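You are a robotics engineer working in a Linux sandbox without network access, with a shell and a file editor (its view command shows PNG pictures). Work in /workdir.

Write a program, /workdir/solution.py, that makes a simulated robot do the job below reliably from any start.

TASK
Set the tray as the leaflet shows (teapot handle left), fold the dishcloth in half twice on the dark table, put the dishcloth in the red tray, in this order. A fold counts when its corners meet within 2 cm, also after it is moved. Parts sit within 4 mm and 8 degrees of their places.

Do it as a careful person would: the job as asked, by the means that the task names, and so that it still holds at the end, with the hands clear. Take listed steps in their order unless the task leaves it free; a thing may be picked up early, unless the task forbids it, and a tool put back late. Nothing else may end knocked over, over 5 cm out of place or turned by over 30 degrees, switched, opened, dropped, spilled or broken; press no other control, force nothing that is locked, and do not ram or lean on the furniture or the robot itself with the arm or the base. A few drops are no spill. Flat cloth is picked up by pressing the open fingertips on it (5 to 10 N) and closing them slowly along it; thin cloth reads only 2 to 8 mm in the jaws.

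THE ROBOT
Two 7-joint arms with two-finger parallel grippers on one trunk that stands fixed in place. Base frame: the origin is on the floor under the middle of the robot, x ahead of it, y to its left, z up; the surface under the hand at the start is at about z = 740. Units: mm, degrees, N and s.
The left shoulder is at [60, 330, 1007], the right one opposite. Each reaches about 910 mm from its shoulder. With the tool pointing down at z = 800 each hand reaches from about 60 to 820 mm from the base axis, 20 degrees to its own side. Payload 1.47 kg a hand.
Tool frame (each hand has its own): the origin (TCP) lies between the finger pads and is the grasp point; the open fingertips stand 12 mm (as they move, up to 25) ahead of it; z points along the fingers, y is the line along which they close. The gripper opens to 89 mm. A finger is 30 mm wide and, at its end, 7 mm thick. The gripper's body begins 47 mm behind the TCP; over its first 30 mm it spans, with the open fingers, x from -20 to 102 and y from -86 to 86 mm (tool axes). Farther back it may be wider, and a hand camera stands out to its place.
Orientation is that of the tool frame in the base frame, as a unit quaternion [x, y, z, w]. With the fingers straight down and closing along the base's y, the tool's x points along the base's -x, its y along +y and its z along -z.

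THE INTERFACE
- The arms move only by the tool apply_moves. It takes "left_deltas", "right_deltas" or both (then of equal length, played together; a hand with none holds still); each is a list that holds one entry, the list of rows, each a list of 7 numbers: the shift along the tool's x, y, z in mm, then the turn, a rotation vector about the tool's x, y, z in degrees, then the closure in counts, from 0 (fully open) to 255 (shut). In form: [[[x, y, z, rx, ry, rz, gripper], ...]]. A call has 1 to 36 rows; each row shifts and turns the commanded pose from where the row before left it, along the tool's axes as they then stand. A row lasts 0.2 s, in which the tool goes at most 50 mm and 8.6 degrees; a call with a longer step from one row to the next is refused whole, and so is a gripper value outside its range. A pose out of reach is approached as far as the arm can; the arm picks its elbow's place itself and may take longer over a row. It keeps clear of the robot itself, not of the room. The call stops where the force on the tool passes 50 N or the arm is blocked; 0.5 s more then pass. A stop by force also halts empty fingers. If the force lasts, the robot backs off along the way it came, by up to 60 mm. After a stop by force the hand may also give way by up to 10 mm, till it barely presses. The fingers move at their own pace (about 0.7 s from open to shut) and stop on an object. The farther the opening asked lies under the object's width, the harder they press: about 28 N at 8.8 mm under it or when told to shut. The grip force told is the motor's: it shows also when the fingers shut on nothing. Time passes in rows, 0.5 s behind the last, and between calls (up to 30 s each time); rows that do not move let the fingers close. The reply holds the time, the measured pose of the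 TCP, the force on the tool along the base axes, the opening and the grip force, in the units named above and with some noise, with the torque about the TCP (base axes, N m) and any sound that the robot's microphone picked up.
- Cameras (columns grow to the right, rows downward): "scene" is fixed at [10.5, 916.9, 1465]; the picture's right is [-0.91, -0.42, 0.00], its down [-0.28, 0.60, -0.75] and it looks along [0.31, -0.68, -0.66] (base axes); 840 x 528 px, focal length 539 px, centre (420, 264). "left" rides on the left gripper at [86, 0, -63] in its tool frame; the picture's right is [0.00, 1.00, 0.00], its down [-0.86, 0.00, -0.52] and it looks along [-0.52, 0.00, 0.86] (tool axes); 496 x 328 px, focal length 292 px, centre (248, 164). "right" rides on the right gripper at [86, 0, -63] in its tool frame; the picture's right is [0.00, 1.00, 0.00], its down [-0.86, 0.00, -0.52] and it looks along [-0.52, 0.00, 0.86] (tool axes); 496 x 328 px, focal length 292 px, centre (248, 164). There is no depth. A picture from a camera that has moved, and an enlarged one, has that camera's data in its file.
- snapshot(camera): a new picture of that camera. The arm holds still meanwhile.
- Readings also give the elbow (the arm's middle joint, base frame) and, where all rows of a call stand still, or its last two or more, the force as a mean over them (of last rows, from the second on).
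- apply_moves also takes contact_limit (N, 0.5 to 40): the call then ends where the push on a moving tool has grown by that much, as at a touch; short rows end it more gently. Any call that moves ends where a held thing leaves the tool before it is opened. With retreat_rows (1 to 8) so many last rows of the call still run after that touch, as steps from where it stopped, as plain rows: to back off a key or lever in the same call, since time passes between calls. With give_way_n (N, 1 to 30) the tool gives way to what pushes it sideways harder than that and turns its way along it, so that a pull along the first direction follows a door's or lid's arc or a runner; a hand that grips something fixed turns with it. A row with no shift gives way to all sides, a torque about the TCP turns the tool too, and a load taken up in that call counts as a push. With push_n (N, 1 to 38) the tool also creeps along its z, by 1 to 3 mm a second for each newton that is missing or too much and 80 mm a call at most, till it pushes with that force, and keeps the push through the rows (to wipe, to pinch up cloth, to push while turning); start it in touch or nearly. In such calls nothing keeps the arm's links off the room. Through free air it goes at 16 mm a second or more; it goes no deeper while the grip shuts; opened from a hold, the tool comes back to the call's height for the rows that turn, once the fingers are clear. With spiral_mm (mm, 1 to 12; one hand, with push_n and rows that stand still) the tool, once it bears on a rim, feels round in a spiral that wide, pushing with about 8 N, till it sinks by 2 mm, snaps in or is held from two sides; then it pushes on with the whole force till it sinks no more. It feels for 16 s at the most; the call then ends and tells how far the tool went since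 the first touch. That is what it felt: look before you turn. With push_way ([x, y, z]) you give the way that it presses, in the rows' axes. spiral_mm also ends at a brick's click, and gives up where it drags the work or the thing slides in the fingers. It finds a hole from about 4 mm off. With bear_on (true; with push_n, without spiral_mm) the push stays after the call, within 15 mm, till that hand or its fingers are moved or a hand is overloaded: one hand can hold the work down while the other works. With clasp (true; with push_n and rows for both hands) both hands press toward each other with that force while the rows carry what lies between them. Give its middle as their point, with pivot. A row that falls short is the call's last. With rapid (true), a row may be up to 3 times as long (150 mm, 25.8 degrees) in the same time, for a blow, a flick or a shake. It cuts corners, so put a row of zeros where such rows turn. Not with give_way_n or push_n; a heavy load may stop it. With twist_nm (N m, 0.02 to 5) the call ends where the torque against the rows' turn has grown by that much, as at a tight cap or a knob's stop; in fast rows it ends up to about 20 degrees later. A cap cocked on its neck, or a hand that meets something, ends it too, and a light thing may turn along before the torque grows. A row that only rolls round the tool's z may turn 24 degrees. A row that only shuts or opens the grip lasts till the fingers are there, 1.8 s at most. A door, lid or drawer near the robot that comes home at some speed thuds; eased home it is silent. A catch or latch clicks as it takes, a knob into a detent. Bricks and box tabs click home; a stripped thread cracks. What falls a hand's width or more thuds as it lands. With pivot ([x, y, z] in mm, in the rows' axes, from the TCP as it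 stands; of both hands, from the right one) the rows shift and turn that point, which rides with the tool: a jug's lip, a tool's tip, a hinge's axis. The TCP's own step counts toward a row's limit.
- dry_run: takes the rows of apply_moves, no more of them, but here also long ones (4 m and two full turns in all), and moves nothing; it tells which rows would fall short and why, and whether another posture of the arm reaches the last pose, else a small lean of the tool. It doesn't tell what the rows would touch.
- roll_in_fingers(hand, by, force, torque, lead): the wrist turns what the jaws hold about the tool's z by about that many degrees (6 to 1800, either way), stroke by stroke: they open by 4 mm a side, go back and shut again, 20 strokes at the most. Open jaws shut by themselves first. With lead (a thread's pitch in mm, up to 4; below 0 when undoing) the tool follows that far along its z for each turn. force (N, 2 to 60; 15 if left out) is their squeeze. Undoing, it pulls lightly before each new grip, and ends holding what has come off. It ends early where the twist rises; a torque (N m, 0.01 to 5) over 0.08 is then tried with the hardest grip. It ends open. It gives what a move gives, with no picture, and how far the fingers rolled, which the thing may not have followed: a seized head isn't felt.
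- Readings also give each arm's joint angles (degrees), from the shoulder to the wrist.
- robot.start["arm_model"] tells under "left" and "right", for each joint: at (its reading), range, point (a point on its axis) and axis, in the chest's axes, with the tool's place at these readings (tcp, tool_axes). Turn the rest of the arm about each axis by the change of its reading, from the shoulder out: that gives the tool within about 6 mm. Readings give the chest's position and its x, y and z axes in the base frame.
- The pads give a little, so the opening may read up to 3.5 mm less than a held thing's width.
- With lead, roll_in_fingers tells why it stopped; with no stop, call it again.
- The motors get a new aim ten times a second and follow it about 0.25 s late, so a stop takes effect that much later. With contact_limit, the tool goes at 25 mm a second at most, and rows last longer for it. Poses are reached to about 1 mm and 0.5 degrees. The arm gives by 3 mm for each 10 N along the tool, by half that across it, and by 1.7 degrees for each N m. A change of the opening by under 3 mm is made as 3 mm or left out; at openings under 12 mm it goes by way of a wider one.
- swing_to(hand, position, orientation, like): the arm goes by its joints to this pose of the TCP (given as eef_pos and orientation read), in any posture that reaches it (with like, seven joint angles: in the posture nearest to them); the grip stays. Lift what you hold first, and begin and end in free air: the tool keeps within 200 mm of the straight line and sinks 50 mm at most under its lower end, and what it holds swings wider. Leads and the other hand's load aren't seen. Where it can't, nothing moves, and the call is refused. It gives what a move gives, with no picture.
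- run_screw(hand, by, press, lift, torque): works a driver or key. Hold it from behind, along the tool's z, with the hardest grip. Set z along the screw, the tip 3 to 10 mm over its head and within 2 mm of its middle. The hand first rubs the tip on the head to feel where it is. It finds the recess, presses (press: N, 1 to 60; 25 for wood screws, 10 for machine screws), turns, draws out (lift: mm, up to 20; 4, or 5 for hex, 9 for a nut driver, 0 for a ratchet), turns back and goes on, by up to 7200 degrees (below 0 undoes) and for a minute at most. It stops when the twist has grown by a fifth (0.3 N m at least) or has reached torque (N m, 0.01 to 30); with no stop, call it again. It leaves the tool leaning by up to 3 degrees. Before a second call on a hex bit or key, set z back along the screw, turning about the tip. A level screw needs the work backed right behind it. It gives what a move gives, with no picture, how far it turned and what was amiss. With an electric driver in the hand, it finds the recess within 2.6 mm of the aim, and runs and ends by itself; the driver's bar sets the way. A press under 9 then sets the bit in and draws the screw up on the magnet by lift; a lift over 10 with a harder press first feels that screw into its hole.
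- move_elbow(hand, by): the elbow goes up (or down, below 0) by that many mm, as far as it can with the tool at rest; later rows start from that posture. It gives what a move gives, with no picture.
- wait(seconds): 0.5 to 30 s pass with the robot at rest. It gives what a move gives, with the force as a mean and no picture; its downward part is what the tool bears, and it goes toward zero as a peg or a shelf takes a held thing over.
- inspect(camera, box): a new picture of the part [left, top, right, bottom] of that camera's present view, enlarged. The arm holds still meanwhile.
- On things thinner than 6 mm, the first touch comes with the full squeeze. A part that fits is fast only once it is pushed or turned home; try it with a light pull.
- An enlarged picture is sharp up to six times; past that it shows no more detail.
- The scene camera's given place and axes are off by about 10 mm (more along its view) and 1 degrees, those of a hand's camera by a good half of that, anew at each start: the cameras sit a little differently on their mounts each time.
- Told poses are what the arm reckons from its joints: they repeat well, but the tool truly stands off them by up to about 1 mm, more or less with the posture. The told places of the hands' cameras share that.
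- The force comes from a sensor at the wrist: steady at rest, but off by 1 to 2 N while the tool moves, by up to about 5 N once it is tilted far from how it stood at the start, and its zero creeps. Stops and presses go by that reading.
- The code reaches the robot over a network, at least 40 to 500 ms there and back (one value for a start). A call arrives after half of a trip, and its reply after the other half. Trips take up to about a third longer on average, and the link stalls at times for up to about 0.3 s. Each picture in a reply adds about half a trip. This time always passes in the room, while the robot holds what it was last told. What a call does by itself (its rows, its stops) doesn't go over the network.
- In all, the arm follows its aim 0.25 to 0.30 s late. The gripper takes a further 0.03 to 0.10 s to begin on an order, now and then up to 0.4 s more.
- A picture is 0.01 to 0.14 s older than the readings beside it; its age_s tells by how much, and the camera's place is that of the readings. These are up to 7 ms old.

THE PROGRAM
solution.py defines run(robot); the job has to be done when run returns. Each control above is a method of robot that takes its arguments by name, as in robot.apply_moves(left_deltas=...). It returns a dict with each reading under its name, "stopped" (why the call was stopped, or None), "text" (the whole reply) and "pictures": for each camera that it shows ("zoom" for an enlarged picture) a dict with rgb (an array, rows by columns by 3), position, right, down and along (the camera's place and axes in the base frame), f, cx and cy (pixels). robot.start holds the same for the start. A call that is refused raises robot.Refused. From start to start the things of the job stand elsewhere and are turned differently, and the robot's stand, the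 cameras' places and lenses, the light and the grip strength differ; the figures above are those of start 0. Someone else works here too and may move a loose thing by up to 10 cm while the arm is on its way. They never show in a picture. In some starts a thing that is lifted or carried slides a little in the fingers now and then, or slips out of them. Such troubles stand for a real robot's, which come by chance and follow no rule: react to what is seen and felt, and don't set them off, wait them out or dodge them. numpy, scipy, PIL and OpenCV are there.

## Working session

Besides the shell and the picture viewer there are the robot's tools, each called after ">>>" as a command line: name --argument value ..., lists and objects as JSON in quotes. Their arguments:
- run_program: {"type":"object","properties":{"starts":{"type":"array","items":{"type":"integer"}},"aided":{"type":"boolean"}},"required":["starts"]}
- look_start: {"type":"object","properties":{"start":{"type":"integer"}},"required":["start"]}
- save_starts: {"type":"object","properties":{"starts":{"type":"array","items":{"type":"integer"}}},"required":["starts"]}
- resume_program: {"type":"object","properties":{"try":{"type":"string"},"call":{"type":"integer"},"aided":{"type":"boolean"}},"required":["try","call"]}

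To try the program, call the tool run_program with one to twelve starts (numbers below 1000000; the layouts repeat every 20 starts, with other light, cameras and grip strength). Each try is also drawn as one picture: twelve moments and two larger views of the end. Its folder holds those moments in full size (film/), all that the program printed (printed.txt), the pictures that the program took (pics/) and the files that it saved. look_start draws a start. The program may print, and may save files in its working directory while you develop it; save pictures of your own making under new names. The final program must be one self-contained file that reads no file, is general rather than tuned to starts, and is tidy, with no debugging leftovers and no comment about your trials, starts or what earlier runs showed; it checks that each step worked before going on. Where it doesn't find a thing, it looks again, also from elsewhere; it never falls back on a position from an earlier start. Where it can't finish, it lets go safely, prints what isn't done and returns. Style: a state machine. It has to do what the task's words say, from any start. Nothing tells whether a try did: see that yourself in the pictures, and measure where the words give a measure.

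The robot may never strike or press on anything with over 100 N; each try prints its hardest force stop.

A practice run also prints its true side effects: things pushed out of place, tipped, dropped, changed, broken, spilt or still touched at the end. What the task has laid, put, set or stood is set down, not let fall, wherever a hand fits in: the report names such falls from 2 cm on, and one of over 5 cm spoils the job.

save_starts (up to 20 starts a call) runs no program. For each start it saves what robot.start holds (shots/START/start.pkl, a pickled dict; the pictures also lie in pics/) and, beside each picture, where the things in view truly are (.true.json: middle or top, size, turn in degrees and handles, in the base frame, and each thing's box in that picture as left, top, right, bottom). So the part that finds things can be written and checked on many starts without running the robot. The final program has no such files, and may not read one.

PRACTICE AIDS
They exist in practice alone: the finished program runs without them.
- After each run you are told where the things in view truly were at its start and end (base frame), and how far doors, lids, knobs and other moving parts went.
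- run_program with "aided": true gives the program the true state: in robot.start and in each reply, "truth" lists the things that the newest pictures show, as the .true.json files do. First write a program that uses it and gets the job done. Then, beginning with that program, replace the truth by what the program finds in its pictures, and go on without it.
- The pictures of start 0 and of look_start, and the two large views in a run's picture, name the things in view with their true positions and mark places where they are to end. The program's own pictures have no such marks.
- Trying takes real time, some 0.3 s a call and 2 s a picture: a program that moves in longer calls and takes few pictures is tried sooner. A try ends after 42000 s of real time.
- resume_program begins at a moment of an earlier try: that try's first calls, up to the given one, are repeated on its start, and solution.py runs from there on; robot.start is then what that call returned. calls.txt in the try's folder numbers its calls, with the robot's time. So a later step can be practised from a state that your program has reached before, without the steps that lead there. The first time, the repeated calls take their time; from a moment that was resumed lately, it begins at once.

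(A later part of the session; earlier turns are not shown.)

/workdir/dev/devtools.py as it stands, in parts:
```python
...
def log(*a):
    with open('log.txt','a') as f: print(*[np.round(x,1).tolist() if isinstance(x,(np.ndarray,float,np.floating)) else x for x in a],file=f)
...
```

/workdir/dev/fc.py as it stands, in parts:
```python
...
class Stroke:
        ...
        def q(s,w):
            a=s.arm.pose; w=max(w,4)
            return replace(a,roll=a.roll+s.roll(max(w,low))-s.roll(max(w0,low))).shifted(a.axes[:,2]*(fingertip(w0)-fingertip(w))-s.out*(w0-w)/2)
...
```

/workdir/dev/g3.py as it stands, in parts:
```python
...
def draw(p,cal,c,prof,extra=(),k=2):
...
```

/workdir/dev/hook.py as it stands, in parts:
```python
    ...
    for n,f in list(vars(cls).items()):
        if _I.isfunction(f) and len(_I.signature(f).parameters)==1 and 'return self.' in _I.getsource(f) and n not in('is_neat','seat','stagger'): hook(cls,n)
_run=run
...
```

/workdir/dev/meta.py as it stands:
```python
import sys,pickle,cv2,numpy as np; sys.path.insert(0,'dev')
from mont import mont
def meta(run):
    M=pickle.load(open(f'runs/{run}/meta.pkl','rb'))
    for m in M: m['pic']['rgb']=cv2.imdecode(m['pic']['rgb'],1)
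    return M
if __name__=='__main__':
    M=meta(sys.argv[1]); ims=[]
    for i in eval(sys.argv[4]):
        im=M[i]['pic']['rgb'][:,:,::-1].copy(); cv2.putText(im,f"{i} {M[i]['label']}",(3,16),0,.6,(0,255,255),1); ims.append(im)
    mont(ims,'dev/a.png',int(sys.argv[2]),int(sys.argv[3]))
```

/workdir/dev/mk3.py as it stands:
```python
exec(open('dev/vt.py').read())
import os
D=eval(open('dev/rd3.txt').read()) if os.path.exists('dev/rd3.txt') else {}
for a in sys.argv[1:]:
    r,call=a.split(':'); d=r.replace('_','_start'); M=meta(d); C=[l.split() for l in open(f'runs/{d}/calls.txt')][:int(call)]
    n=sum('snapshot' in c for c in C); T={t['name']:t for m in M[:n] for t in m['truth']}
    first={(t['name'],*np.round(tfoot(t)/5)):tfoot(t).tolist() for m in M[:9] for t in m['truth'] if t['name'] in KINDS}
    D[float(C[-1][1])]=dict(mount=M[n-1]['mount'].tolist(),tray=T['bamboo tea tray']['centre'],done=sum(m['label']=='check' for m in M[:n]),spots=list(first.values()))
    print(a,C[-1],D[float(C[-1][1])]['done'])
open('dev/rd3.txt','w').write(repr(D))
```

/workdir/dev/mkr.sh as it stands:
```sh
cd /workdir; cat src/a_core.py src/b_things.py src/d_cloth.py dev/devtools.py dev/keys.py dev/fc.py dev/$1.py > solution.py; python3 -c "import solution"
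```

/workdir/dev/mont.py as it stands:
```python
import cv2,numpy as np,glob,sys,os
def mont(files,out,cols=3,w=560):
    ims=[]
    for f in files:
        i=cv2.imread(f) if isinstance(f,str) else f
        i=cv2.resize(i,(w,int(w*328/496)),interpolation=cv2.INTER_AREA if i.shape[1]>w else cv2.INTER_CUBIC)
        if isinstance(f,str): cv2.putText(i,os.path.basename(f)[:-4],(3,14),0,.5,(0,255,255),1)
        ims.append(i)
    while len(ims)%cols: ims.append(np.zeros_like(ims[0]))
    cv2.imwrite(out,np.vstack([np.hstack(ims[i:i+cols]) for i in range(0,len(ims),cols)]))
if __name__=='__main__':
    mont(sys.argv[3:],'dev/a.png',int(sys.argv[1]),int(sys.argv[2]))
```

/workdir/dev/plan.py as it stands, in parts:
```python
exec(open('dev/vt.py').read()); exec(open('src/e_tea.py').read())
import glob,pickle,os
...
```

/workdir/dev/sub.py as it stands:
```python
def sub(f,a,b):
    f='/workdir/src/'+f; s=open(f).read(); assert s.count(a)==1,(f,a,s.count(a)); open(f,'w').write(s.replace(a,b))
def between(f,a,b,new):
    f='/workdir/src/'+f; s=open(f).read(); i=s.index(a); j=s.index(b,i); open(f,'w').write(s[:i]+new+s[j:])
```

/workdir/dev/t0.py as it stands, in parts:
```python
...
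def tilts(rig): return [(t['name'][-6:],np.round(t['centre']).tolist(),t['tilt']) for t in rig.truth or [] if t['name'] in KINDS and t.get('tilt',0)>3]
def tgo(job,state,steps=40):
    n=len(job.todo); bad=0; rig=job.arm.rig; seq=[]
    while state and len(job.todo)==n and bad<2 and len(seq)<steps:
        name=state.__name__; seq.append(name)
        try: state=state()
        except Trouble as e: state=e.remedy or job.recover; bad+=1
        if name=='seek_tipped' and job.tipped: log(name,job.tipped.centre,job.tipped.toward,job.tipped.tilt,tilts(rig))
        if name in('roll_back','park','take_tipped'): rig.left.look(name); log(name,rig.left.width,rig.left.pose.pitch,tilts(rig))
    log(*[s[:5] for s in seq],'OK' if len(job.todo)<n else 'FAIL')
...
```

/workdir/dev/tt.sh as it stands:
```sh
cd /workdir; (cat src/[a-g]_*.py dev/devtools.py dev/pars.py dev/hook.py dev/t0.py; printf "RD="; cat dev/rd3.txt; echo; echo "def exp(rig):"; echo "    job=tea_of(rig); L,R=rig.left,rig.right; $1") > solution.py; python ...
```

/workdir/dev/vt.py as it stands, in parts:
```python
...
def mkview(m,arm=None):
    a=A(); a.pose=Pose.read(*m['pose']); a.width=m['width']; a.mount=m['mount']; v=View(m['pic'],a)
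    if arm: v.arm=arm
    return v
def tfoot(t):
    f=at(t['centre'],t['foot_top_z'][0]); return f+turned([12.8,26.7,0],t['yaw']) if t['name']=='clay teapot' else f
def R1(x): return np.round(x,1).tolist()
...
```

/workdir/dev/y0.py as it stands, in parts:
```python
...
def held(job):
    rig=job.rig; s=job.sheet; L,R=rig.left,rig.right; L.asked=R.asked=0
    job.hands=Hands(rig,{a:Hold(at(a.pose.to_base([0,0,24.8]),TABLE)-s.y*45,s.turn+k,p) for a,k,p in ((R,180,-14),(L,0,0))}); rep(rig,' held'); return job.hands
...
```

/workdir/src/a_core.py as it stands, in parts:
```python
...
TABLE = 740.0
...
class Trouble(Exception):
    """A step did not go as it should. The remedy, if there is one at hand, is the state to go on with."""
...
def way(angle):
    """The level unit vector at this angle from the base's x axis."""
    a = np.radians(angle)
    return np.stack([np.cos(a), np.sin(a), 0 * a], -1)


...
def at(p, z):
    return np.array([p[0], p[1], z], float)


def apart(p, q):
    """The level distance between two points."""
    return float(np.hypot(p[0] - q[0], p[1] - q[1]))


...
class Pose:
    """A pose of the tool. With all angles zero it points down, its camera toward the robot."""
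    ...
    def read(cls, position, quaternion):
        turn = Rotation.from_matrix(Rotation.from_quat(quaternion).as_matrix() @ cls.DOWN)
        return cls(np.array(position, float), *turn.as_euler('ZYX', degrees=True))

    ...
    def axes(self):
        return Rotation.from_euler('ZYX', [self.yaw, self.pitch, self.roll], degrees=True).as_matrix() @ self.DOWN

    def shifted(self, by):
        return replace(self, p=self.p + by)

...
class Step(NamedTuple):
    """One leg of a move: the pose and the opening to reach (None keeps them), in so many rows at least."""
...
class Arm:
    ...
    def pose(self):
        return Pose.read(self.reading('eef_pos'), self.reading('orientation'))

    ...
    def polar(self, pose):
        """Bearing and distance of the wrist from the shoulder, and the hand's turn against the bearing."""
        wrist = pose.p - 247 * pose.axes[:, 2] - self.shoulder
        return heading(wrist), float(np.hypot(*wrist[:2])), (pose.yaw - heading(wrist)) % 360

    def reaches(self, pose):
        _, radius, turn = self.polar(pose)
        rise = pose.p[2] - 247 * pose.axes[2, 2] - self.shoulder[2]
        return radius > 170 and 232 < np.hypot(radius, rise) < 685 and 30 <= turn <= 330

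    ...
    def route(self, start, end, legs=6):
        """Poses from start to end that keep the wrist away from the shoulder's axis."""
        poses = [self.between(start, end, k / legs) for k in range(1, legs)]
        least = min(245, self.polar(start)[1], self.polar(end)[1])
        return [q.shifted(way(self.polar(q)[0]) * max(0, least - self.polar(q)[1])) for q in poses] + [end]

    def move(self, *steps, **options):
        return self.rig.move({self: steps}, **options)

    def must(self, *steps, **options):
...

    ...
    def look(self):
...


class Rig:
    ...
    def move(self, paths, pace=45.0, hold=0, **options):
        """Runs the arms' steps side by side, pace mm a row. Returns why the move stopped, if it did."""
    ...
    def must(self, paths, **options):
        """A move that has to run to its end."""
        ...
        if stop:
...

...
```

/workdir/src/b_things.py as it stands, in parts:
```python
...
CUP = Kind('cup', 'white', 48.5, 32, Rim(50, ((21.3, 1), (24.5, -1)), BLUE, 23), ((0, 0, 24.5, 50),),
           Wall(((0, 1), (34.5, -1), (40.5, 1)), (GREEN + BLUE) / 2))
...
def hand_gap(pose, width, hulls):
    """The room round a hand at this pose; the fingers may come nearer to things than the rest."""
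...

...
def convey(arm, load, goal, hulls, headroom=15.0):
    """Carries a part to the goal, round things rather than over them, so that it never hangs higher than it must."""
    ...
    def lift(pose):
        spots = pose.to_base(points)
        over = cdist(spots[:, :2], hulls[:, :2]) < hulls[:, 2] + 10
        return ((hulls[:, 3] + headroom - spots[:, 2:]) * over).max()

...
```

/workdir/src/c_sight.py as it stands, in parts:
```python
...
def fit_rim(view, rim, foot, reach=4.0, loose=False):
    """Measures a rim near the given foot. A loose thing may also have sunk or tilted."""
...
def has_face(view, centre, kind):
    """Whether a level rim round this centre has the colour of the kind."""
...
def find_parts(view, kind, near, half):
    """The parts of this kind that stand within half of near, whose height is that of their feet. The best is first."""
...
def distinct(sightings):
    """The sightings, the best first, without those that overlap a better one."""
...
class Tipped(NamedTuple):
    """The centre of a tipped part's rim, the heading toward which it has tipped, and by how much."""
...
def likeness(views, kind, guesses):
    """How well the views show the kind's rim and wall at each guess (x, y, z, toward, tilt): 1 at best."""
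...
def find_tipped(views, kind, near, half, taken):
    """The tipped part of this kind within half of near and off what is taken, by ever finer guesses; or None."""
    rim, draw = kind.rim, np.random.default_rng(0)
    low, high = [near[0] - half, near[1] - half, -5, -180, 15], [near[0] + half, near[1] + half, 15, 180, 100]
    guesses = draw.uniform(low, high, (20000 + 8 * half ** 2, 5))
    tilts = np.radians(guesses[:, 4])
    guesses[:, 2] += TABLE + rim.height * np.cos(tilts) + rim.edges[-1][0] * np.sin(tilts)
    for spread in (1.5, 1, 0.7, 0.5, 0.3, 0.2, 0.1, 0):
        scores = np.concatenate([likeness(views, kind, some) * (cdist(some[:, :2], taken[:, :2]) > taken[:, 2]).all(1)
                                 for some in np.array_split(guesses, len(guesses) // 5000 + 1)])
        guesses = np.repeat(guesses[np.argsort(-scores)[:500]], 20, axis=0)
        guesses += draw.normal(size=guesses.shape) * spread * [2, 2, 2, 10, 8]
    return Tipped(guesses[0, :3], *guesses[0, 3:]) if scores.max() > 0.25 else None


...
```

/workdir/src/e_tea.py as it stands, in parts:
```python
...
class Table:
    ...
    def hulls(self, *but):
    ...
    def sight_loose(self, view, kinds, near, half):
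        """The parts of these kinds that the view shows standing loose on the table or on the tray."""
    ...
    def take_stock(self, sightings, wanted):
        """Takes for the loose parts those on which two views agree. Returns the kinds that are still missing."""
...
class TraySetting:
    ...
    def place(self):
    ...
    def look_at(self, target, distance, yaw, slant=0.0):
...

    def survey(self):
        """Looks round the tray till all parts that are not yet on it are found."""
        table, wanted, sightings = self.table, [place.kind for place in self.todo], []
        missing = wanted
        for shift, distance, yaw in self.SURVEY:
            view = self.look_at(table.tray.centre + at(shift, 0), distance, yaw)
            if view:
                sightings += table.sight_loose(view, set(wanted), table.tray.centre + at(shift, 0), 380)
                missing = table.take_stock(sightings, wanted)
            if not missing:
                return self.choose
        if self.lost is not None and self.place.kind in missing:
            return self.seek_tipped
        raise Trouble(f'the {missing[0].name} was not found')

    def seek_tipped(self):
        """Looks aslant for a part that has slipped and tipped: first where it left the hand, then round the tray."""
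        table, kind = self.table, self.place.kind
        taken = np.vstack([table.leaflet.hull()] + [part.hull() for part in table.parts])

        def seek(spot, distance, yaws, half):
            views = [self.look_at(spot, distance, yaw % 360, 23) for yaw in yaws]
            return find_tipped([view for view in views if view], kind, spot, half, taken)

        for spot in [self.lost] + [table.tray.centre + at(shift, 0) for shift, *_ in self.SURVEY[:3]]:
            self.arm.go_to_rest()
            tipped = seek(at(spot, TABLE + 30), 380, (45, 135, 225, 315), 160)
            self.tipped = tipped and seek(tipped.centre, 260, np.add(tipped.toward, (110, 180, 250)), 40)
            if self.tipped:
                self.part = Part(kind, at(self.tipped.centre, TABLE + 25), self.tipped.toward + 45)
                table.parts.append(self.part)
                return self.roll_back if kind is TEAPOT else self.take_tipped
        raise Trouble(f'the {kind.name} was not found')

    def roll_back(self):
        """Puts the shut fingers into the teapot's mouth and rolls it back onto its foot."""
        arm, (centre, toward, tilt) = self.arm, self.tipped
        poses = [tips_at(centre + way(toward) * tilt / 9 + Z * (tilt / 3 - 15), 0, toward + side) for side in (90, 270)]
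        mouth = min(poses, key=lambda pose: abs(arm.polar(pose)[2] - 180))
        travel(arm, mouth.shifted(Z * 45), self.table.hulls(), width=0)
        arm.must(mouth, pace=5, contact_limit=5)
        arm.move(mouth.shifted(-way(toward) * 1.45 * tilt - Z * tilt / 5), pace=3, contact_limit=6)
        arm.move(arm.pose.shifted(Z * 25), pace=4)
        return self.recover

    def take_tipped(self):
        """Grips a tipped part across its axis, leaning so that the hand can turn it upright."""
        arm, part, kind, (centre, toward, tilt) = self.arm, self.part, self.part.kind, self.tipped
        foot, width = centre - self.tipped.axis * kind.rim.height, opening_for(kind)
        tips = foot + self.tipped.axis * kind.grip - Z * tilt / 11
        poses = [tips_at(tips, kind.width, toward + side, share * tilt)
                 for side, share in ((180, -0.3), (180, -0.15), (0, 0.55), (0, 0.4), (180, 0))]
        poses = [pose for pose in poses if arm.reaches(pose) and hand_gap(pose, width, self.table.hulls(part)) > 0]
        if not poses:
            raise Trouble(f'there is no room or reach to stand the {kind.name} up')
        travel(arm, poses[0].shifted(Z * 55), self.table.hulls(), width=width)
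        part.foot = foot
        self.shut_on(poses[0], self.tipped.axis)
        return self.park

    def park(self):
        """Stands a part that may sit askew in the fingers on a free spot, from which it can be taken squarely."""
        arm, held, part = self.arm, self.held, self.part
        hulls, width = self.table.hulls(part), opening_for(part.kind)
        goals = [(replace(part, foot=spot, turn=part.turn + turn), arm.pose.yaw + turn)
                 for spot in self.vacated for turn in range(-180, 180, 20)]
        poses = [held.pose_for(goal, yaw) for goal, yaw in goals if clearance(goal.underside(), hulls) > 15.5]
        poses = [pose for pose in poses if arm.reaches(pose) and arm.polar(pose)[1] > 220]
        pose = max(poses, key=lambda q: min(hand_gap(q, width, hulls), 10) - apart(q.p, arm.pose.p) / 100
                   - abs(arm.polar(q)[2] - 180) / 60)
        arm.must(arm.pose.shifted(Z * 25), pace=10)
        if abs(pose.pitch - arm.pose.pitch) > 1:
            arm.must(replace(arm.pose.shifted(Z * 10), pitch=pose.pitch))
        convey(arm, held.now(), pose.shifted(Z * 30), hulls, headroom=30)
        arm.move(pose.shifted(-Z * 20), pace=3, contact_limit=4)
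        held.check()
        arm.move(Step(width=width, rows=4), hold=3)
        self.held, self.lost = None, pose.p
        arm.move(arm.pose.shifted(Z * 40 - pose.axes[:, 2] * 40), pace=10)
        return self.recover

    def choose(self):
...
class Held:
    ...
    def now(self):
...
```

```bash
cd /workdir && python3 - <<'E'
import sys; sys.path.insert(0,'dev')
from sub import *
sub('src/b_things.py',"return ((hulls[:, 3] + headroom - spots[:, 2:]) * over).max()","return ((hulls[:, 3] + max(headroom, 23) - spots[:, 2:]) * over).max()")
sub('src/c_sight.py',"scores.max() > 0.25","scores.max() > 0.3")
E
python3 dev/mk3.py 145_25:161
cat >> dev/t0.py <<'E'
def lay(job,spot,yaw,w=48.5):
    L=job.arm; L.move(L.pose.shifted(Z*60),pace=15); L.move(*L.route(L.pose,Pose(at(spot,L.pose.p[2]),yaw,L.pose.pitch)),pace=20)
    L.move(replace(L.pose,pitch=L.pose.pitch+52),pace=15); L.move(L.pose.shifted(-Z*90),pace=4,contact_limit=4); L.move(Step(width=80,rows=3),hold=4); L.move(L.pose.shifted(Z*100))
    job.lost=L.pose.p; job.held=None
def until(job,name,steps=30):
    state=job.recover; seq=[]; rig=job.arm.rig; bad=0
    while state.__name__!=name and len(seq)<steps and bad<3:
        n=state.__name__; seq.append(n[:5])
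        try: state=state()
        except Trouble as e: log('TR',n,str(e)[:60],rig.left.width); state=e.remedy or job.recover; bad+=1
        if n=='seek_tipped' and job.tipped: log(n,job.tipped.centre,job.tipped.toward,job.tipped.tilt,tilts(rig))
        if n in('roll_back','park','take_tipped'): rig.left.look(n); log(n,rig.left.width,rig.left.pose.pitch,tilts(rig))
    log(*seq); return state.__name__==name
E
sh dev/tt.sh "[(lay(job,s,y),until(job,'carry') or 1/0) for s,y in (((560,400),180),((480,380),110),((470,350),250))]"
```

```text
145_25:161 ['161', '269.6', 's', 'snapshot'] 7Traceback (most recent call last):
  File "<stdin>", line 3, in <module>
  File "/workdir/dev/sub.py", line 2, in sub
    f='/workdir/src/'+f; s=open(f).read(); assert s.count(a)==1,(f,a,s.count(a)); open(f,'w').write(s.replace(a,b))
                           ~~~~^^^
FileNotFoundError: [Errno 2] No such file or directory: '/workdir/src/src/b_things.py'
```

>>> resume_program --try "145_start25" --call 161 --aided true

```text
start 25: the program ran to its end; ended at 695 s after 202 calls; force stops 0; side effects: none; picture: runs/158_start25/film.png
truly, at the start (base frame, mm): clay teapot middle [386.0, 216.0, 772.0], turned -7.0 degrees; tea strainer middle [338.0, 55.0, 758.0], turned 78.0 degrees; teapot lid middle [352.0, -30.0, 756.0], turned 93.0 degrees; green tea caddy middle [577.0, -61.0, 775.0], turned 97.0 degrees; caddy lid middle [438.0, 27.0, 750.0], turned 71.0 degrees; tasting cup middle [504.0, 313.0, 765.0], turned 44.0 degrees; tasting cup middle [345.0, 348.0, 765.0], turned 137.0 degrees; tasting cup middle [607.0, 304.0, 765.0], turned -170.0 degrees; tasting cup middle [635.0, 379.0, 765.0], turned -80.0 degrees; dishcloth middle [478.0, -239.0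, 741.0], its own corners [[303.0, -96.0, 741.0], [302.0, -369.0, 741.0], [645.0, -376.0, 741.0], [646.0, -103.0, 742.0]], 100% lying open; dark table top [630.0, -100.0, 740.0], turned -90.0 degrees; towel basket top [500.0, -500.0, 745.0], turned -90.0 degrees; bamboo tea tray middle [585.0, 125.0, 748.0], turned -90.0 degrees; red tray middle [500.0, -500.0, 755.0], turned -90.0 degrees
truly, at the end (base frame, mm): clay teapot middle [633.0, 172.0, 780.0], turned 179.0 degrees; teapot lid middle [620.0, 145.0, 823.0], turned 122.0 degrees; green tea caddy middle [626.0, 37.0, 783.0], turned 98.0 degrees; caddy lid middle [626.0, 37.0, 814.0], turned 71.0 degrees; tasting cup middle [533.0, 94.0, 773.0], turned -56.0 degrees; tasting cup middle [407.0, 358.0, 764.0], turned 122.0 degrees; tasting cup middle [480.0, 384.0, 764.0], turned -159.0 degrees; dishcloth middle [478.0, -239.0, 741.0], its own corners [[303.0, -96.0, 741.0], [302.0, -369.0, 741.0], [645.0, -376.0, 741.0], [646.0, -103.0, 742.0]], 100% lying open; towel basket top [500.0, -500.0, 745.0], turned -90.0 degrees; red tray middle [500.0, -500.0, 755.0], turned -90.0 degrees; bamboo tea tray middle [585.0, 125.0, 748.0], turned -90.0 degrees; red end cap middle [500.0, 685.0, 753.0], turned 90.0 degrees
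```

```bash
cd /workdir && cat runs/158_start25/log.txt
```

```text
recov find_ find_ measu surve choos appro grip
 ft 4 7 49
 ft 3 2 46
seek_tipped [369.4, 358.1, 757.9] 39.4 92.9 [('ng cup', [480.0, 384.0, 764.0], 88)]
take_tipped 46.4 -27.7 [('ng cup', [480.0, 384.0, 764.0], 88)]
STOP 473.8 the move fell short [('left', [413.0, 358.0, 835.0], [128.0, 83.0, -59.0, 162.0, 136.0, 13.0, -19.0])] ["left hand out of reach, approached as far as the arm can: row 8 (row 8: the arm would meet the robot's body; short by 9.0 mm and 0.0 degrees)"]
TROUBLE park a move did not get through (the move fell short) 473 pic 36 46.4 88.8 [-18.2, -15.6, 20.4, 0]
TR park a move did not get through (the move fell short) 46.4
park 46.4 62.3 [('ng cup', [415.0, 359.0, 813.0], 86), ('ng cup', [480.0, 384.0, 764.0], 88)]
STOP 474.7 the move fell short [('left', [413.0, 358.0, 834.0], [128.0, 83.0, -58.0, 162.0, 136.0, 13.0, -19.0])] ["left hand out of reach, approached as far as the arm can: row 1 (row 1: the arm would meet the robot's body; short by 11.0 mm and 0.0 degrees)"]
STOP 475.5 the move fell short [('left', [413.0, 358.0, 834.0], [128.0, 83.0, -58.0, 162.0, 136.0, 13.0, -19.0])] ["left hand out of reach, approached as far as the arm can: row 1 (row 1: the arm would meet the robot's body; short by 5.0 mm and 0.0 degrees)"]
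 ft 4 7 46
 ft 3 2 40
seek_tipped [429.2, 369.4, 765.9] -179.1 106.0 [('ng cup', [407.0, 358.0, 764.0], 88), ('ng cup', [480.0, 384.0, 764.0], 88)]
TROUBLE take_tipped there is no room or reach to stand the cup up 584 pic 59 88.8 88.8 [22.2, 11.4, 32.0, 88]
TR take_tipped there is no room or reach to stand the cup up 88.8
take_tipped 88.8 -0.6 [('ng cup', [407.0, 358.0, 764.0], 88), ('ng cup', [480.0, 384.0, 764.0], 88)]
 ft 4 7 45
 ft 3 2 45
seek_tipped [430.0, 368.1, 763.2] -177.4 108.7 [('ng cup', [407.0, 358.0, 764.0], 88), ('ng cup', [480.0, 384.0, 764.0], 88)]
TROUBLE take_tipped there is no room or reach to stand the cup up 692 pic 82 88.8 88.8 [23.0, 10.1, 32.0, 88]
TR take_tipped there is no room or reach to stand the cup up 88.8
take_tipped 88.8 0.1 [('ng cup', [407.0, 358.0, 764.0], 88), ('ng cup', [480.0, 384.0, 764.0], 88)]
recov find_ find_ measu surve seek_ take_ park recov find_ find_ measu surve seek_ take_ recov find_ find_ measu surve seek_ take_
un
    try: exp(rig)
         ~~~^^^^^
  File "solution.py", line 2163, in exp
    job=tea_of(rig); L,R=rig.left,rig.right; [(lay(job,s,y),until(job,'carry') or 1/0) for s,y in (((560,400),180),((480,380),110),((470,350),250))]
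                                                                                  ~^~
ZeroDivisionError: division by zero
```

```bash
cd /workdir && cat dev/sub.py; cat src/c_sight.py
```

```text
def sub(f,a,b):
    f='/workdir/src/'+f; s=open(f).read(); assert s.count(a)==1,(f,a,s.count(a)); open(f,'w').write(s.replace(a,b))
def between(f,a,b,new):
    f='/workdir/src/'+f; s=open(f).read(); i=s.index(a); j=s.index(b,i); open(f,'w').write(s[:i]+new+s[j:])


# ---------------------------------------------------------------- finding outlines

def shade(rgb, tone):
    return np.log(rgb + 12) @ tone


class Slopes:
    """The ways in which a tone rises across a plan, whatever the contrast."""

    def __init__(self, plan, tone, faint=0.02):
        self.plan = plan
        slopes = np.array(np.gradient(plan.blur(shade(plan.rgb, tone), 0.8 * plan.scale), plan.scale), np.float32)
        self.ways = slopes / np.sqrt((slopes ** 2).sum(0) + faint ** 2) * plan.seen

    def match(self, points, rises):
        """For each cell, how well the tone rises along these ways at these offsets from it: 1 at best."""
        cells = np.rint(points[:, :2] / self.plan.scale).astype(int)
        half = abs(cells).max()
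        total = 0
        for ways, rise in zip(self.ways, rises.T):
            kernel = np.zeros((2 * half + 1,) * 2, np.float32)
            np.add.at(kernel, tuple((cells + half).T), rise / len(points))
            total = total + cv2.filter2D(ways, -1, kernel, borderType=cv2.BORDER_CONSTANT)
        return total

    def best(self, points, rises, turns, reach=None):
        """The score, place and turn with which an outline fits best, within reach of the plan's middle."""
        fits, margin = [], 0 if reach is None else int(len(self.plan.seen) / 2 - reach / self.plan.scale)
        for turn in turns:
            score = self.match(turned(points, turn), turned(rises, turn))
            score = score[margin:len(score) - margin, margin:len(score) - margin]
            cell = np.add(np.unravel_index(score.argmax(), score.shape), margin)
            fits.append((score.max(), self.plan.place(cell), turn))
        return max(fits, key=lambda fit: fit[0])


def rectangle(half):
    """Points round a rectangle, and the ways into it."""
    sides = [(sign * half[k] * axis + np.arange(3 - half[1 - k], half[1 - k], 3)[:, None] * other, -sign * axis)
             for k, (axis, other) in enumerate(((X, Y), (Y, X))) for sign in (1, -1)]
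    return np.vstack([p for p, _ in sides]), np.vstack([np.tile(n, (len(p), 1)) for p, n in sides])


def circles(rim, count=72):
    """For points round a rim's edges: the radius, the way outward, and the sign of the edge."""
    radius, sign = np.repeat(np.array(rim.edges), count, axis=0).T
    return radius, np.tile(way(np.arange(count) * 360 / count), (len(rim.edges), 1)), sign


def trace(view, points, rises, tone, reach):
    """Seeks an edge near each point, along the way in which the tone rises. Returns its pixels and steepness."""
    pixel = float(np.linalg.norm(points.mean(0) - view.told_place)) / view.f
    steps = np.arange(-reach - 2 * pixel, reach + 2 * pixel, pixel / 5)
    rgb, seen = view.colours(points[:, None] + rises[:, None] * steps[:, None])
    slope = gaussian_filter1d((rgb / (rgb.mean(1, keepdims=True) + 12)) @ tone, 3, axis=1, order=1) * 5
    peaks = (slope >= np.roll(slope, 1, 1)) & (slope >= np.roll(slope, -1, 1)) & (abs(steps) <= reach)
    best = (slope * peaks * (1 - 0.5 * (steps / reach) ** 2)).argmax(1)
    steepness = np.where(seen.all(1), (slope * peaks)[np.arange(len(points)), best], np.nan)
    return view.project(points + rises * steps[best, None]), steepness


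class Fit(NamedTuple):
    """A measured rim: the foot below it, its axis, and the shares of it that were in sight and that fitted."""
    foot: np.ndarray
    axis: np.ndarray
    seen: float
    support: float

    @property
    def good(self):
        return self.seen > 0.55 and self.support > 0.48


def fit_rim(view, rim, foot, reach=4.0, loose=False):
    """Measures a rim near the given foot. A loose thing may also have sunk or tilted."""
    radius, outward, sign = circles(rim)
    place, _ = view.camera()
    start = foot + Z * rim.height
    pixel = float(np.linalg.norm(start - place)) / view.f
    stiffness = np.array([0, 0, 0.05, 0.1, 0.1] if loose else [0, 0, 1e3, 1e3, 1e3])

    def frame(state):
        return start + state[:3], Rotation.from_rotvec([*state[3:], 0], degrees=True)

    def offsets(state, pixels, radii):
        centre, tilt = frame(state)
        rays, axis = view.onto(pixels, TABLE) - place, tilt.apply(Z)
        return np.linalg.norm(place + rays * ((centre - place) @ axis / (rays @ axis))[:, None] - centre, axis=1) - radii

    state = np.zeros(5)
    for band in (reach, reach / 2, 2 * pixel, 2 * pixel):
        centre, tilt = frame(state)
        pixels, steep = trace(view, centre + tilt.apply(outward * radius[:, None]), tilt.apply(outward * sign[:, None]),
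                              rim.tone, max(band, 2 * pixel))
        good = np.nan_to_num(steep) > 0.025
        if good.sum() < 15:
            return Fit(foot, Z, np.isfinite(steep).mean(), 0.0)
        state = least_squares(lambda v: np.r_[offsets(v, pixels[good], radius[good]), v * stiffness], state,
                              loss='cauchy', f_scale=max(band / 4, pixel / 2), x_scale='jac').x
    centre, tilt = frame(state)
    fitted = (abs(offsets(state, pixels[good], radius[good])) < max(1.2 * pixel, 0.7)).sum()
    return Fit(centre - tilt.apply(Z) * rim.height, tilt.apply(Z), np.isfinite(steep).mean(), fitted / np.isfinite(steep).sum())


# ---------------------------------------------------------------- seeing the tea things

def has_colour(view, points, colour):
    """For each row of points, whether it shows in this colour."""
    red, green, blue = np.median(view.colours(points)[0], axis=1).T + 4
    is_green, is_red = (green > 1.1 * red) & (green > 1.05 * blue), red > 1.25 * green
    return {'green': is_green, 'red': is_red, 'white': ~is_green & ~is_red & (blue > 0.72 * red)}[colour]


def has_face(view, centre, kind):
    """Whether a level rim round this centre has the colour of the kind."""
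    return has_colour(view, (centre + kind.rim.face * way(np.arange(0, 360, 10)))[None], kind.colour)[0]


def handle_heading(view, foot):
    """The turn at which the teapot's handle and spout stand out red from their sides, and how clearly (up to 1)."""
    angles = np.arange(360.0)
    score = 0
    for offset, weight, stations in ((0, 1.0, [(r, 37 + 0.3 * (r - 42), 9.5) for r in range(54, 89, 4)]),
                                     (-90, 0.5, [(r, 57 - 1.1 * (68 - r), 7.5) for r in range(54, 66, 3)])):
        for radius, height, half in stations:
            aside = np.array([-half - 3, -half + 3, half - 3, half + 3])
            rgb, seen = view.colours(foot + Z * height + (radius * way(angles + offset))[:, None]
                                     + aside[:, None] * way(angles + offset + 90)[:, None])
            red = np.where(seen, shade(rgb, RED - GREEN), np.nan)
            steps = np.tanh(np.array([red[:, 1] - red[:, 0], red[:, 2] - red[:, 3]]) / 0.2)
            score = score + weight * np.nansum(steps, axis=0)
    score = gaussian_filter1d(score, 2.5, mode='wrap')
    return float(wrap(angles[score.argmax()])), float(min(score.max() / 9, 1))


class Sighting(NamedTuple):
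    part: Part
    score: float


def sight_part(view, kind, foot, reach=2.5):
    """The part of this kind that stands within reach of the foot, or None."""
    fit = fit_rim(view, kind.rim, foot, reach)
    if not fit.good or not has_face(view, fit.foot + Z * kind.rim.height, kind):
        return None
    turn, clear = handle_heading(view, fit.foot) if kind is TEAPOT else (0.0, 1.0)
    return Sighting(Part(kind, fit.foot, turn), fit.support * (fit.seen * clear) ** 0.5) if clear > 0.4 else None


def find_parts(view, kind, near, half):
    """The parts of this kind that stand within half of near, whose height is that of their feet. The best is first."""
    plan = Plan(view, near + Z * kind.rim.height, half + 35, 1.5)
    radius, outward, sign = circles(kind.rim)
    score = Slopes(plan, kind.rim.tone).match(outward * (radius - 0.7 * sign)[:, None], outward * sign[:, None])
    cells = sorted(plan.peaks(score, 0.35, 15), key=lambda c: -score[tuple(c)])
    centres = [c for c in map(plan.place, cells) if has_face(view, c, kind)]
    sightings = [sight_part(view, kind, at(centre, near[2])) for centre in centres[:12]]
    return distinct([s for s in sightings if s and apart(s.part.foot, near) < half])


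def distinct(sightings):
    """The sightings, the best first, without those that overlap a better one."""
    kept = []
    for sighting in sorted(sightings, key=lambda s: -s.score):
        if all(apart(sighting.part.foot, other.part.foot) > 40 for other in kept):
            kept.append(sighting)
    return kept


class Tipped(NamedTuple):
    """The centre of a tipped part's rim, the heading toward which it has tipped, and by how much."""
    centre: np.ndarray
    toward: float
    tilt: float

    @property
    def axis(self):
        return turned([np.sin(np.radians(self.tilt)), 0, np.cos(np.radians(self.tilt))], self.toward)


def contrast(view, points, rises, tone):
    """For each row of points, how clearly the tone rises along their ways (1 at best), and whether all are in sight."""
    rgb, seen = view.colours(np.hstack([points + rises, points - rises]))
    return np.tanh(np.subtract(*np.split(shade(rgb, tone), 2, axis=1)) / 0.15).mean(1), seen.all(1)


def likeness(views, kind, guesses):
    """How well the views show the kind's rim and wall at each guess (x, y, z, toward, tilt): 1 at best."""
    rim, wall, centres = kind.rim, kind.wall, guesses[:, None, :3]
    radius, outward, sign = circles(rim, 24 // len(rim.edges))
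    frames = Rotation.from_euler('ZY', guesses[:, 3:], degrees=True).as_matrix().transpose(0, 2, 1)
    outward, axes, total, weights = outward @ frames, frames[:, 2:], 0.0, 1.0
    for view in views:
        sight = unit(view.told_place - centres)
        facing = (sight * axes).sum((1, 2))
        score, seen = contrast(view, centres + outward * radius[:, None], outward * 1.6 * sign[:, None], rim.tone)
        weight = np.clip(4 * facing - 1.2, 0, 1) * seen
        total = total + weight * score * has_colour(view, centres + outward[:, ::3] * rim.face * 0.7, kind.colour)
        weights = weights + weight
        if wall:
            feet, aside, sides = centres - axes * rim.height, unit(np.cross(axes, sight)), np.tile([[1], [-1]], (3, 1))
            spine = feet + axes * np.linspace([12], [0.75 * kind.top], 6)
            outline, seen = contrast(view, spine + aside * sides * kind.width / 2, aside * sides * 3, wall.tone)
            heights, signs = np.repeat(wall.edges, 2, axis=0).T[..., None]
            front = unit(np.cross(aside, axes) + aside * sides / 2) * kind.width / 2
            edges, _ = contrast(view, feet + axes * heights + front, axes * signs * 2.5, wall.tone)
            weight = np.clip(4 - 5 * abs(facing), 0, 1) * seen
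            total = total + weight * (outline + edges) / 2 * has_colour(view, spine, kind.colour)
            weights = weights + weight
    return total / weights


def find_tipped(views, kind, near, half, taken):
    """The tipped part of this kind within half of near and off what is taken, by ever finer guesses; or None."""
    rim, draw = kind.rim, np.random.default_rng(0)
    low, high = [near[0] - half, near[1] - half, -5, -180, 15], [near[0] + half, near[1] + half, 15, 180, 100]
    guesses = draw.uniform(low, high, (20000 + 8 * half ** 2, 5))
    tilts = np.radians(guesses[:, 4])
    guesses[:, 2] += TABLE + rim.height * np.cos(tilts) + rim.edges[-1][0] * np.sin(tilts)
    for spread in (1.5, 1, 0.7, 0.5, 0.3, 0.2, 0.1, 0):
        scores = np.concatenate([likeness(views, kind, some) * (cdist(some[:, :2], taken[:, :2]) > taken[:, 2]).all(1)
                                 for some in np.array_split(guesses, len(guesses) // 5000 + 1)])
        guesses = np.repeat(guesses[np.argsort(-scores)[:500]], 20, axis=0)
        guesses += draw.normal(size=guesses.shape) * spread * [2, 2, 2, 10, 8]
    return Tipped(guesses[0, :3], *guesses[0, 3:]) if scores.max() > 0.25 else None


def ring_rim(index):
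    radius = RINGS[index, 2]
    return Rim(0, ((radius - 1.7, 1), (radius + 1.7, -1)), (RED + GREEN) / 2, radius)


def see_rings(view, tray, free):
    """The centres of those free rings that show clearly in their places, by their index."""
    fits = {k: fit_rim(view, ring_rim(k), tray.ring(k), 2.5) for k in free}
    return {k: fit.foot for k, fit in fits.items() if fit.seen > 0.8 and fit.support > 0.75}


def tray_through(rings, tray):
    """The tray that has its rings nearest to these centres."""
    def misfit(v):
        return np.concatenate([(Tray(at(v, TABLE), v[2]).ring(k) - centre)[:2] for k, centre in rings]
                              + [[0.2 * (v[2] - tray.turn)]])

    x, y, turn = least_squares(misfit, [*tray.centre[:2], tray.turn], loss='soft_l1', f_scale=0.5).x
    return Tray(at([x, y], TABLE), turn)


def fit_tray(view, tray, free, ends=(0,)):
    """The tray near this one whose free rings fit the view best. It seems raised or sunk if the camera sits amiss."""
    edges = {k: circles(ring_rim(k)) for k in free}
    points = np.vstack([at(RINGS[k], 0) + out * radius[:, None] for k, (radius, out, _) in edges.items()])
    rises = np.vstack([out * sign[:, None] for _, out, sign in edges.values()])
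    turns = [wrap(tray.turn + end + k) for end in ends for k in range(-3, 4)]
    lifts = [0] if view.arm.calibrated else np.arange(-24, 25, 4)
    plans = [Plan(view, at(tray.centre, RING_TOP + lift), 170) for lift in lifts]
    _, centre, turn = max((Slopes(plan, ring_rim(0).tone).best(points, rises, turns, 30) for plan in plans),
                          key=lambda fit: fit[0])
    return Tray(centre - Z * (RING_TOP - TABLE), turn)


def find_tray(view, near):
    """The bamboo tray as its outline shows it, which doesn't tell its ends apart; or None."""
    slopes = Slopes(Plan(view, at(near, TABLE + 16), 420, 3.0), GREEN - BLUE)
    score, centre, turn = slopes.best(*rectangle(TRAY_HALF), range(-90, 90, 3))
    return Tray(at(centre, TABLE), turn) if score > 0.4 else None


def find_leaflet(view, tray):
    """The leaflet, found by its foot: the long edge beyond the tray at which dark table meets white; or None."""
    foot = np.arange(-208, 209, 3)[:, None] * Y
    plan = Plan(view, at(tray.centre + 200 * X, TABLE + 2), 400, 3.0)
    slopes, light = Slopes(plan, BLUE, faint=0.04), plan.blur(shade(plan.rgb, BLUE), 3)
    slopes.ways *= np.roll(light, -4, 0) - np.roll(light, 4, 0) > 0.4
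    first, last = (plan.cell(tray.centre + beyond * X)[0] for beyond in (50, 310))
    slopes.ways[:, :first] = slopes.ways[:, last:] = 0
    score, centre, turn = slopes.best(foot, np.tile(X, (len(foot), 1)), np.arange(-30, 31, 1.5))
    return Leaflet(at(centre, TABLE), turn) if score > 0.65 else None
```

```bash
cd /workdir && python3 - <<'E'
import sys; sys.path.insert(0,'dev')
from sub import *
sub('b_things.py',"return ((hulls[:, 3] + headroom - spots[:, 2:]) * over).max()","return ((hulls[:, 3] + max(headroom, 23) - spots[:, 2:]) * over).max()")
between('c_sight.py',"    for spread in (1.5, 1, 0.7","\n\ndef ring_rim",'''    for spread in (1.5, 1, 0.7, 0.5, 0.3, 0.2, 0.1, 0):
        middles = guesses[:, :3] - way(guesses[:, 3]) * rim.height / 2
        guesses = guesses[(cdist(middles[:, :2], taken[:, :2]) > taken[:, 2] + 15).all(1)]
        scores = np.concatenate([likeness(views, kind, guesses[k:k + 5000]) for k in range(0, len(guesses), 5000)])
        guesses = np.repeat(guesses[np.argsort(-scores)[:500]], 20, axis=0)
        guesses += draw.normal(size=guesses.shape) * spread * [2, 2, 2, 10, 8]
    return Tipped(guesses[0, :3], *guesses[0, 3:]) if scores.max() > 0.33 else None
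''')
sub('e_tea.py',"((180, -0.3), (180, -0.15), (0, 0.55), (0, 0.4), (180, 0))]","((180, -0.3), (180, -0.15), (0, 0.55), (0, 0.4), (180, 0), (0, 0.25))]")
between('e_tea.py',"        poses = [pose for pose in poses if arm.reaches(pose) and arm.polar(pose)[1] > 220]","        arm.move(pose.shifted(-Z * 20), pace=3",'''        pitch = arm.pose.pitch
        poses = [pose for pose in poses
                 if all(arm.reaches(q) and arm.polar(q)[1] > 240 for q in (pose, replace(pose, pitch=pitch)))]
        if not poses:
            raise Trouble(f'there is no free spot for the {part.kind.name}')
        pose = max(poses, key=lambda q: min(hand_gap(q, width, hulls), 10) - apart(q.p, arm.pose.p) / 100
                   - abs(arm.polar(q)[2] - 180) / 60)
        arm.must(arm.pose.shifted(Z * 25), pace=10)
        convey(arm, replace(part, foot=at(held.now().foot, TABLE + 25)), replace(pose.shifted(Z * 35), pitch=pitch), hulls, 30)
        arm.must(pose.shifted(Z * 25))
''')
E
sh dev/tt.sh "[(lay(job,s,y),until(job,'carry') or 1/0) for s,y in (((480,380),110),((470,350),250),((520,400),170))]"
```

```text
(no output)
```

>>> resume_program --try "145_start25" --call 161 --aided true

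```text
start 25: the program ran to its end; ended at 868 s after 280 calls; force stops 0; side effects: none; picture: runs/159_start25/film.png
truly, at the start (base frame, mm): clay teapot middle [386.0, 216.0, 772.0], turned -7.0 degrees; tea strainer middle [338.0, 55.0, 758.0], turned 78.0 degrees; teapot lid middle [352.0, -30.0, 756.0], turned 93.0 degrees; green tea caddy middle [577.0, -61.0, 775.0], turned 97.0 degrees; caddy lid middle [438.0, 27.0, 750.0], turned 71.0 degrees; tasting cup middle [504.0, 313.0, 765.0], turned 44.0 degrees; tasting cup middle [345.0, 348.0, 765.0], turned 137.0 degrees; tasting cup middle [607.0, 304.0, 765.0], turned -170.0 degrees; tasting cup middle [635.0, 379.0, 765.0], turned -80.0 degrees; dishcloth middle [478.0, -239.0, 741.0], its own corners [[303.0, -96.0, 741.0], [302.0, -369.0, 741.0], [645.0, -376.0, 741.0], [646.0, -103.0, 742.0]], 100% lying open; dark table top [630.0, -100.0, 740.0], turned -90.0 degrees; towel basket top [500.0, -500.0, 745.0], turned -90.0 degrees; bamboo tea tray middle [585.0, 125.0, 748.0], turned -90.0 degrees; red tray middle [500.0, -500.0, 755.0], turned -90.0 degrees
truly, at the end (base frame, mm): clay teapot middle [633.0, 172.0, 780.0], turned 179.0 degrees; tea strainer middle [620.0, 146.0, 796.0], turned 98.0 degrees; teapot lid middle [620.0, 145.0, 823.0], turned 122.0 degrees; green tea caddy middle [626.0, 37.0, 783.0], turned 98.0 degrees; caddy lid middle [626.0, 37.0, 814.0], turned 71.0 degrees; tasting cup middle [533.0, 94.0, 773.0], turned -56.0 degrees; tasting cup middle [347.0, 348.0, 765.0], turned 131.0 degrees; tasting cup middle [533.0, 29.0, 773.0], turned 110.0 degrees; tasting cup middle [479.0, 348.0, 764.0], turned -19.0 degrees; dishcloth middle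 [478.0, -239.0, 741.0], its own corners [[303.0, -96.0, 741.0], [302.0, -369.0, 741.0], [645.0, -376.0, 741.0], [646.0, -103.0, 742.0]], 100% lying open; dark table top [630.0, -100.0, 740.0], turned -90.0 degrees; towel basket top [500.0, -500.0, 745.0], turned -90.0 degrees; red tray middle [500.0, -500.0, 755.0], turned -90.0 degrees; red end cap middle [500.0, 685.0, 753.0], turned 90.0 degrees; bamboo tea tray middle [585.0, 125.0, 748.0], turned -90.0 degrees
```

```bash
cd /workdir && cat runs/159_start25/log.txt | cut -c1-260
```

```text
recov find_ find_ measu surve choos appro grip
 ft 4 8 53
 ft 3 1 54
seek_tipped [344.9, 347.3, 787.3] -119.1 -2.2 [('ng cup', [479.0, 348.0, 764.0], 88)]
take_tipped 47.7 0.6 [('ng cup', [479.0, 348.0, 764.0], 88)]
park 64.3 -1.6 [('ng cup', [479.0, 348.0, 764.0], 88)]
 ft 4 7 57
 ft 3 2 45
seek_tipped [344.5, 348.3, 787.8] 141.9 4.4 [('ng cup', [479.0, 348.0, 764.0], 88)]
take_tipped 48.3 -1.3 [('ng cup', [479.0, 348.0, 764.0], 88)]
park 64.0 3.1 [('ng cup', [479.0, 348.0, 764.0], 88)]
 ft 4 6 60
 ft 3 1 51
seek_tipped [348.3, 347.8, 786.8] -18.4 3.0 [('ng cup', [479.0, 348.0, 764.0], 88)]
take_tipped 47.7 -1.2 [('ng cup', [479.0, 348.0, 764.0], 88)]
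park 64.3 1.9 [('ng cup', [479.0, 348.0, 764.0], 88)]
 ft 4 7 57
 ft 3 1 48
seek_tipped [347.9, 348.1, 787.9] 134.8 3.0 [('ng cup', [479.0, 348.0, 764.0], 88)]
recov find_ find_ measu surve seek_ take_ park recov find_ find_ measu surve seek_ take_ park recov find_ find_ measu surve seek_ take_ park recov find_ find_ measu surve seek_
un
    try: exp(rig)
         ~~~^^^^^
  File "solution.py", line 2167, in exp
    job=tea_of(rig); L,R=rig.left,rig.right; [(lay(job,s,y),until(job,'carry') or 1/0) for s,y in (((480,380),110),((470,350),250),((520,400),170))]
                                                                                  ~^~
ZeroDivisionError: division by zero
```

```bash
cd /workdir && cat dev/vt.py dev/ft.py; python3 - <<'E'
exec(open('dev/vt.py').read())
M=meta('159_start25')
print([(i,m['label'][:4]) for i,m in enumerate(M)][:45])
E
```

```text
import sys,time; sys.path.insert(0,'dev')
for f in ('a_core','b_things','c_sight','d_cloth'): exec(open(f'src/{f}.py').read())
from meta import meta
KINDS={'clay teapot':TEAPOT,'tea strainer':STRAINER,'teapot lid':TEAPOT_LID,'green tea caddy':CADDY,'caddy lid':CADDY_LID,'tasting cup':CUP}
class A: pass
def mkview(m,arm=None):
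    a=A(); a.pose=Pose.read(*m['pose']); a.width=m['width']; a.mount=m['mount']; v=View(m['pic'],a)
    if arm: v.arm=arm
    return v
def tfoot(t):
    f=at(t['centre'],t['foot_top_z'][0]); return f+turned([12.8,26.7,0],t['yaw']) if t['name']=='clay teapot' else f
def R1(x): return np.round(x,1).tolist()
def tc(m):
    t=[t for t in m['truth'] if t['name']=='dishcloth']; return np.array(t[0]['own_corners'])[[1,0,2,3]] if t else None
exec(open('dev/vt.py').read())
from mont import mont
M=meta(sys.argv[1].replace('_','_start')); i,n=int(sys.argv[2]),int(sys.argv[3]); V=[mkview(m) for m in M[i:i+n]]
T={(t['name'],*np.round(np.array(t['centre'])/8)):t for m in M[i-3:i+n] for t in m['truth'] if t['name'] in KINDS}
bad=[t for t in T.values() if t.get('tilt',0)>10][0]; kind=KINDS[bad['name']]
taken=np.vstack([Part(KINDS[t['name']],tfoot(t),t['yaw']-90).hull() for t in T.values() if t.get('tilt',0)<=10])
r=find_tipped(V,kind,np.array(bad['centre'])+[20,-50,0],160,taken); print(bad,r,r and likeness(V,kind,np.array([[*r.centre,r.toward,r.tilt]])))
ims=[]
for v in V:
    im=v.rgb[:,:,::-1].astype(np.uint8).copy()
    if r:
        P=r.centre+Rotation.from_euler('ZY',[r.toward,r.tilt],degrees=True).apply(way(np.arange(0,360,20.))*kind.rim.edges[-1][0])
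        for p in v.project(P): cv2.circle(im,tuple(int(q) for q in p),1,(255,0,255),-1)
    ims.append(im)
mont(ims,'dev/a.png',4,380)
[(0, 'look'), (1, 'look'), (2, 'look'), (3, 'look'), (4, 'look'), (5, 'look'), (6, 'look'), (7, 'look'), (8, 'look'), (9, 'look'), (10, 'look'), (11, 'appr'), (12, 'grip'), (13, '__in'), (14, 'look'), (15, 'look'), (16, 'look'), (17, 'look'), (18, 'look'), (19, 'look'), (20, 'look'), (21, 'look'), (22, 'look'), (23, 'look'), (24, 'look'), (25, 'look'), (26, 'look'), (27, 'look'), (28, 'look'), (29, 'look'), (30, 'look'), (31, 'look'), (32, 'look'), (33, 'look'), (34, 'look'), (35, 'look'), (36, '__in'), (37, 'take'), (38, 'park'), (39, 'look'), (40, 'look'), (41, 'look'), (42, 'look'), (43, 'look'), (44, 'look')]
```

```bash
cd /workdir && python3 - <<'E'
exec(open('dev/vt.py').read())
M=meta('159_start25')
for i in list(range(5,11))+list(range(19,29)):
    m=M[i]; v=mkview(m)
    T=[t for t in m['truth'] if t['name']=='tasting cup' and t['centre'][2]<770]
    S=find_parts(v,CUP,at((450,250),TABLE),380)
    print(i,[(np.round(t['centre'][:2]).astype(int).tolist(),t['tilt'],R1([fit_rim(v,CUP.rim,tfoot(t),2.5).seen,fit_rim(v,CUP.rim,tfoot(t),2.5).support]),bool(has_face(v,tfoot(t)+Z*50,CUP))) for t in T],'|',[(np.round(s.part.foot[:2]).astype(int).tolist(),round(s.score,2)) for s in S if s.part.foot[1]>250])
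E
```

```text
5 [([345, 348], 0, [0.0, 0.0], True), ([635, 380], 0, [0.0, 0.0], False)] | []
6 [([345, 348], 0, [1.0, 0.8], True), ([635, 380], 0, [0.0, 0.0], False)] | [([345, 347], np.float64(0.81))]
7 [([345, 348], 0, [1.0, 0.7], True), ([635, 380], 0, [1.0, 0.7], True)] | [([635, 379], np.float64(0.74)), ([345, 347], np.float64(0.67))]
8 [([345, 348], 0, [0.0, 0.0], True), ([635, 380], 0, [1.0, 0.9], True)] | [([635, 378], np.float64(0.88))]
9 [([345, 348], 0, [0.0, 0.0], False), ([635, 380], 0, [0.0, 0.0], False)] | []
10 [([345, 348], 0, [1.0, 0.7], True), ([635, 380], 0, [1.0, 0.7], True)] | [([635, 379], np.float64(0.69)), ([345, 347], np.float64(0.65))]
19 [([345, 348], 0, [0.3, 1.0], True), ([479, 348], 88, [0.0, 0.0], True)] | [([472, 310], np.float64(0.63))]
20 [([345, 348], 0, [1.0, 0.6], True), ([479, 348], 88, [1.0, 0.2], True)] | [([345, 347], np.float64(0.6))]
21 [([345, 348], 0, [1.0, 0.7], True), ([479, 348], 88, [1.0, 0.2], True)] | [([345, 347], np.float64(0.72))]
22 [([345, 348], 0, [0.0, 0.0], True), ([479, 348], 88, [1.0, 0.2], True)] | []
23 [([345, 348], 0, [0.0, 0.0], False), ([479, 348], 88, [0.0, 0.0], False)] | []
24 [([345, 348], 0, [1.0, 0.6], True), ([479, 348], 88, [1.0, 0.2], True)] | [([344, 347], np.float64(0.56))]
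25 [([345, 348], 0, [0.0, 0.0], True), ([479, 348], 88, [1.0, 0.1], True)] | []
26 [([345, 348], 0, [0.0, 0.0], False), ([479, 348], 88, [0.0, 0.0], False)] | []
27 [([345, 348], 0, [0.0, 0.0], True), ([479, 348], 88, [0.7, 0.0], True)] | []
28 [([345, 348], 0, [0.0, 0.0], True), ([479, 348], 88, [1.0, 0.3], True)] | []
```

```bash
cd /workdir && python3 - <<'E'
import sys; sys.path.insert(0,'dev')
from sub import *
between('e_tea.py',"    def survey(self):","    def seek_tipped",'''    def survey(self):
        """Looks round the tray, then closely at what is doubtful, till all parts that are not yet set are found."""
        table, wanted, sightings = self.table, [place.kind for place in self.todo], []
        missing = wanted

        def vantages():
            yield from ((table.tray.centre + at(shift, 0), distance, yaw) for shift, distance, yaw in self.SURVEY)
            doubtful = [s.part.foot for s in distinct(sightings)
                        if s.part.kind in missing and all(apart(s.part.foot, p.foot) > 40 for p in table.parts)]
            yield from ((foot, 280, yaw) for foot in doubtful[:3] for yaw in (135, 225))

        for spot, distance, yaw in vantages():
            view = self.look_at(spot, distance, yaw)
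            if view:
                sightings += table.sight_loose(view, set(wanted), spot, 380)
                missing = table.take_stock(sightings, wanted)
            if not missing:
                return self.choose
        if self.lost is not None and self.place.kind in missing:
            return self.seek_tipped
        raise Trouble(f'the {missing[0].name} was not found')

''')
sub('c_sight.py',"guesses = guesses[(cdist(middles[:, :2], taken[:, :2]) > taken[:, 2] + 15).all(1)]","guesses = guesses[(cdist(middles[:, :2], taken[:, :2]) > taken[:, 2] + 15).all(1) & (guesses[:, 4] > 8)]")
sub('e_tea.py',"""        arm.move(arm.pose.shifted(Z * 25), pace=4)
        return self.recover
""","""        arm.move(arm.pose.shifted(Z * 25), pace=4)
        raise Trouble('the teapot had to be rolled back onto its foot')
""")
sub('e_tea.py',"""- pose.axes[:, 2] * 40), pace=10)
        return self.recover
""","""- pose.axes[:, 2] * 40), pace=10)
        raise Trouble(f'the {part.kind.name} had to be stood on a free spot')
""")
E
sed -i "s/and 'return self.' in _I.getsource(f)/and ('return self.' in _I.getsource(f) or n in ('park','roll_back'))/" dev/hook.py
sh dev/tt.sh "[(lay(job,s,y),until(job,'carry') or 1/0) for s,y in (((480,380),110),((470,350),250),((520,400),170))]"
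```

```text
(no output)
```

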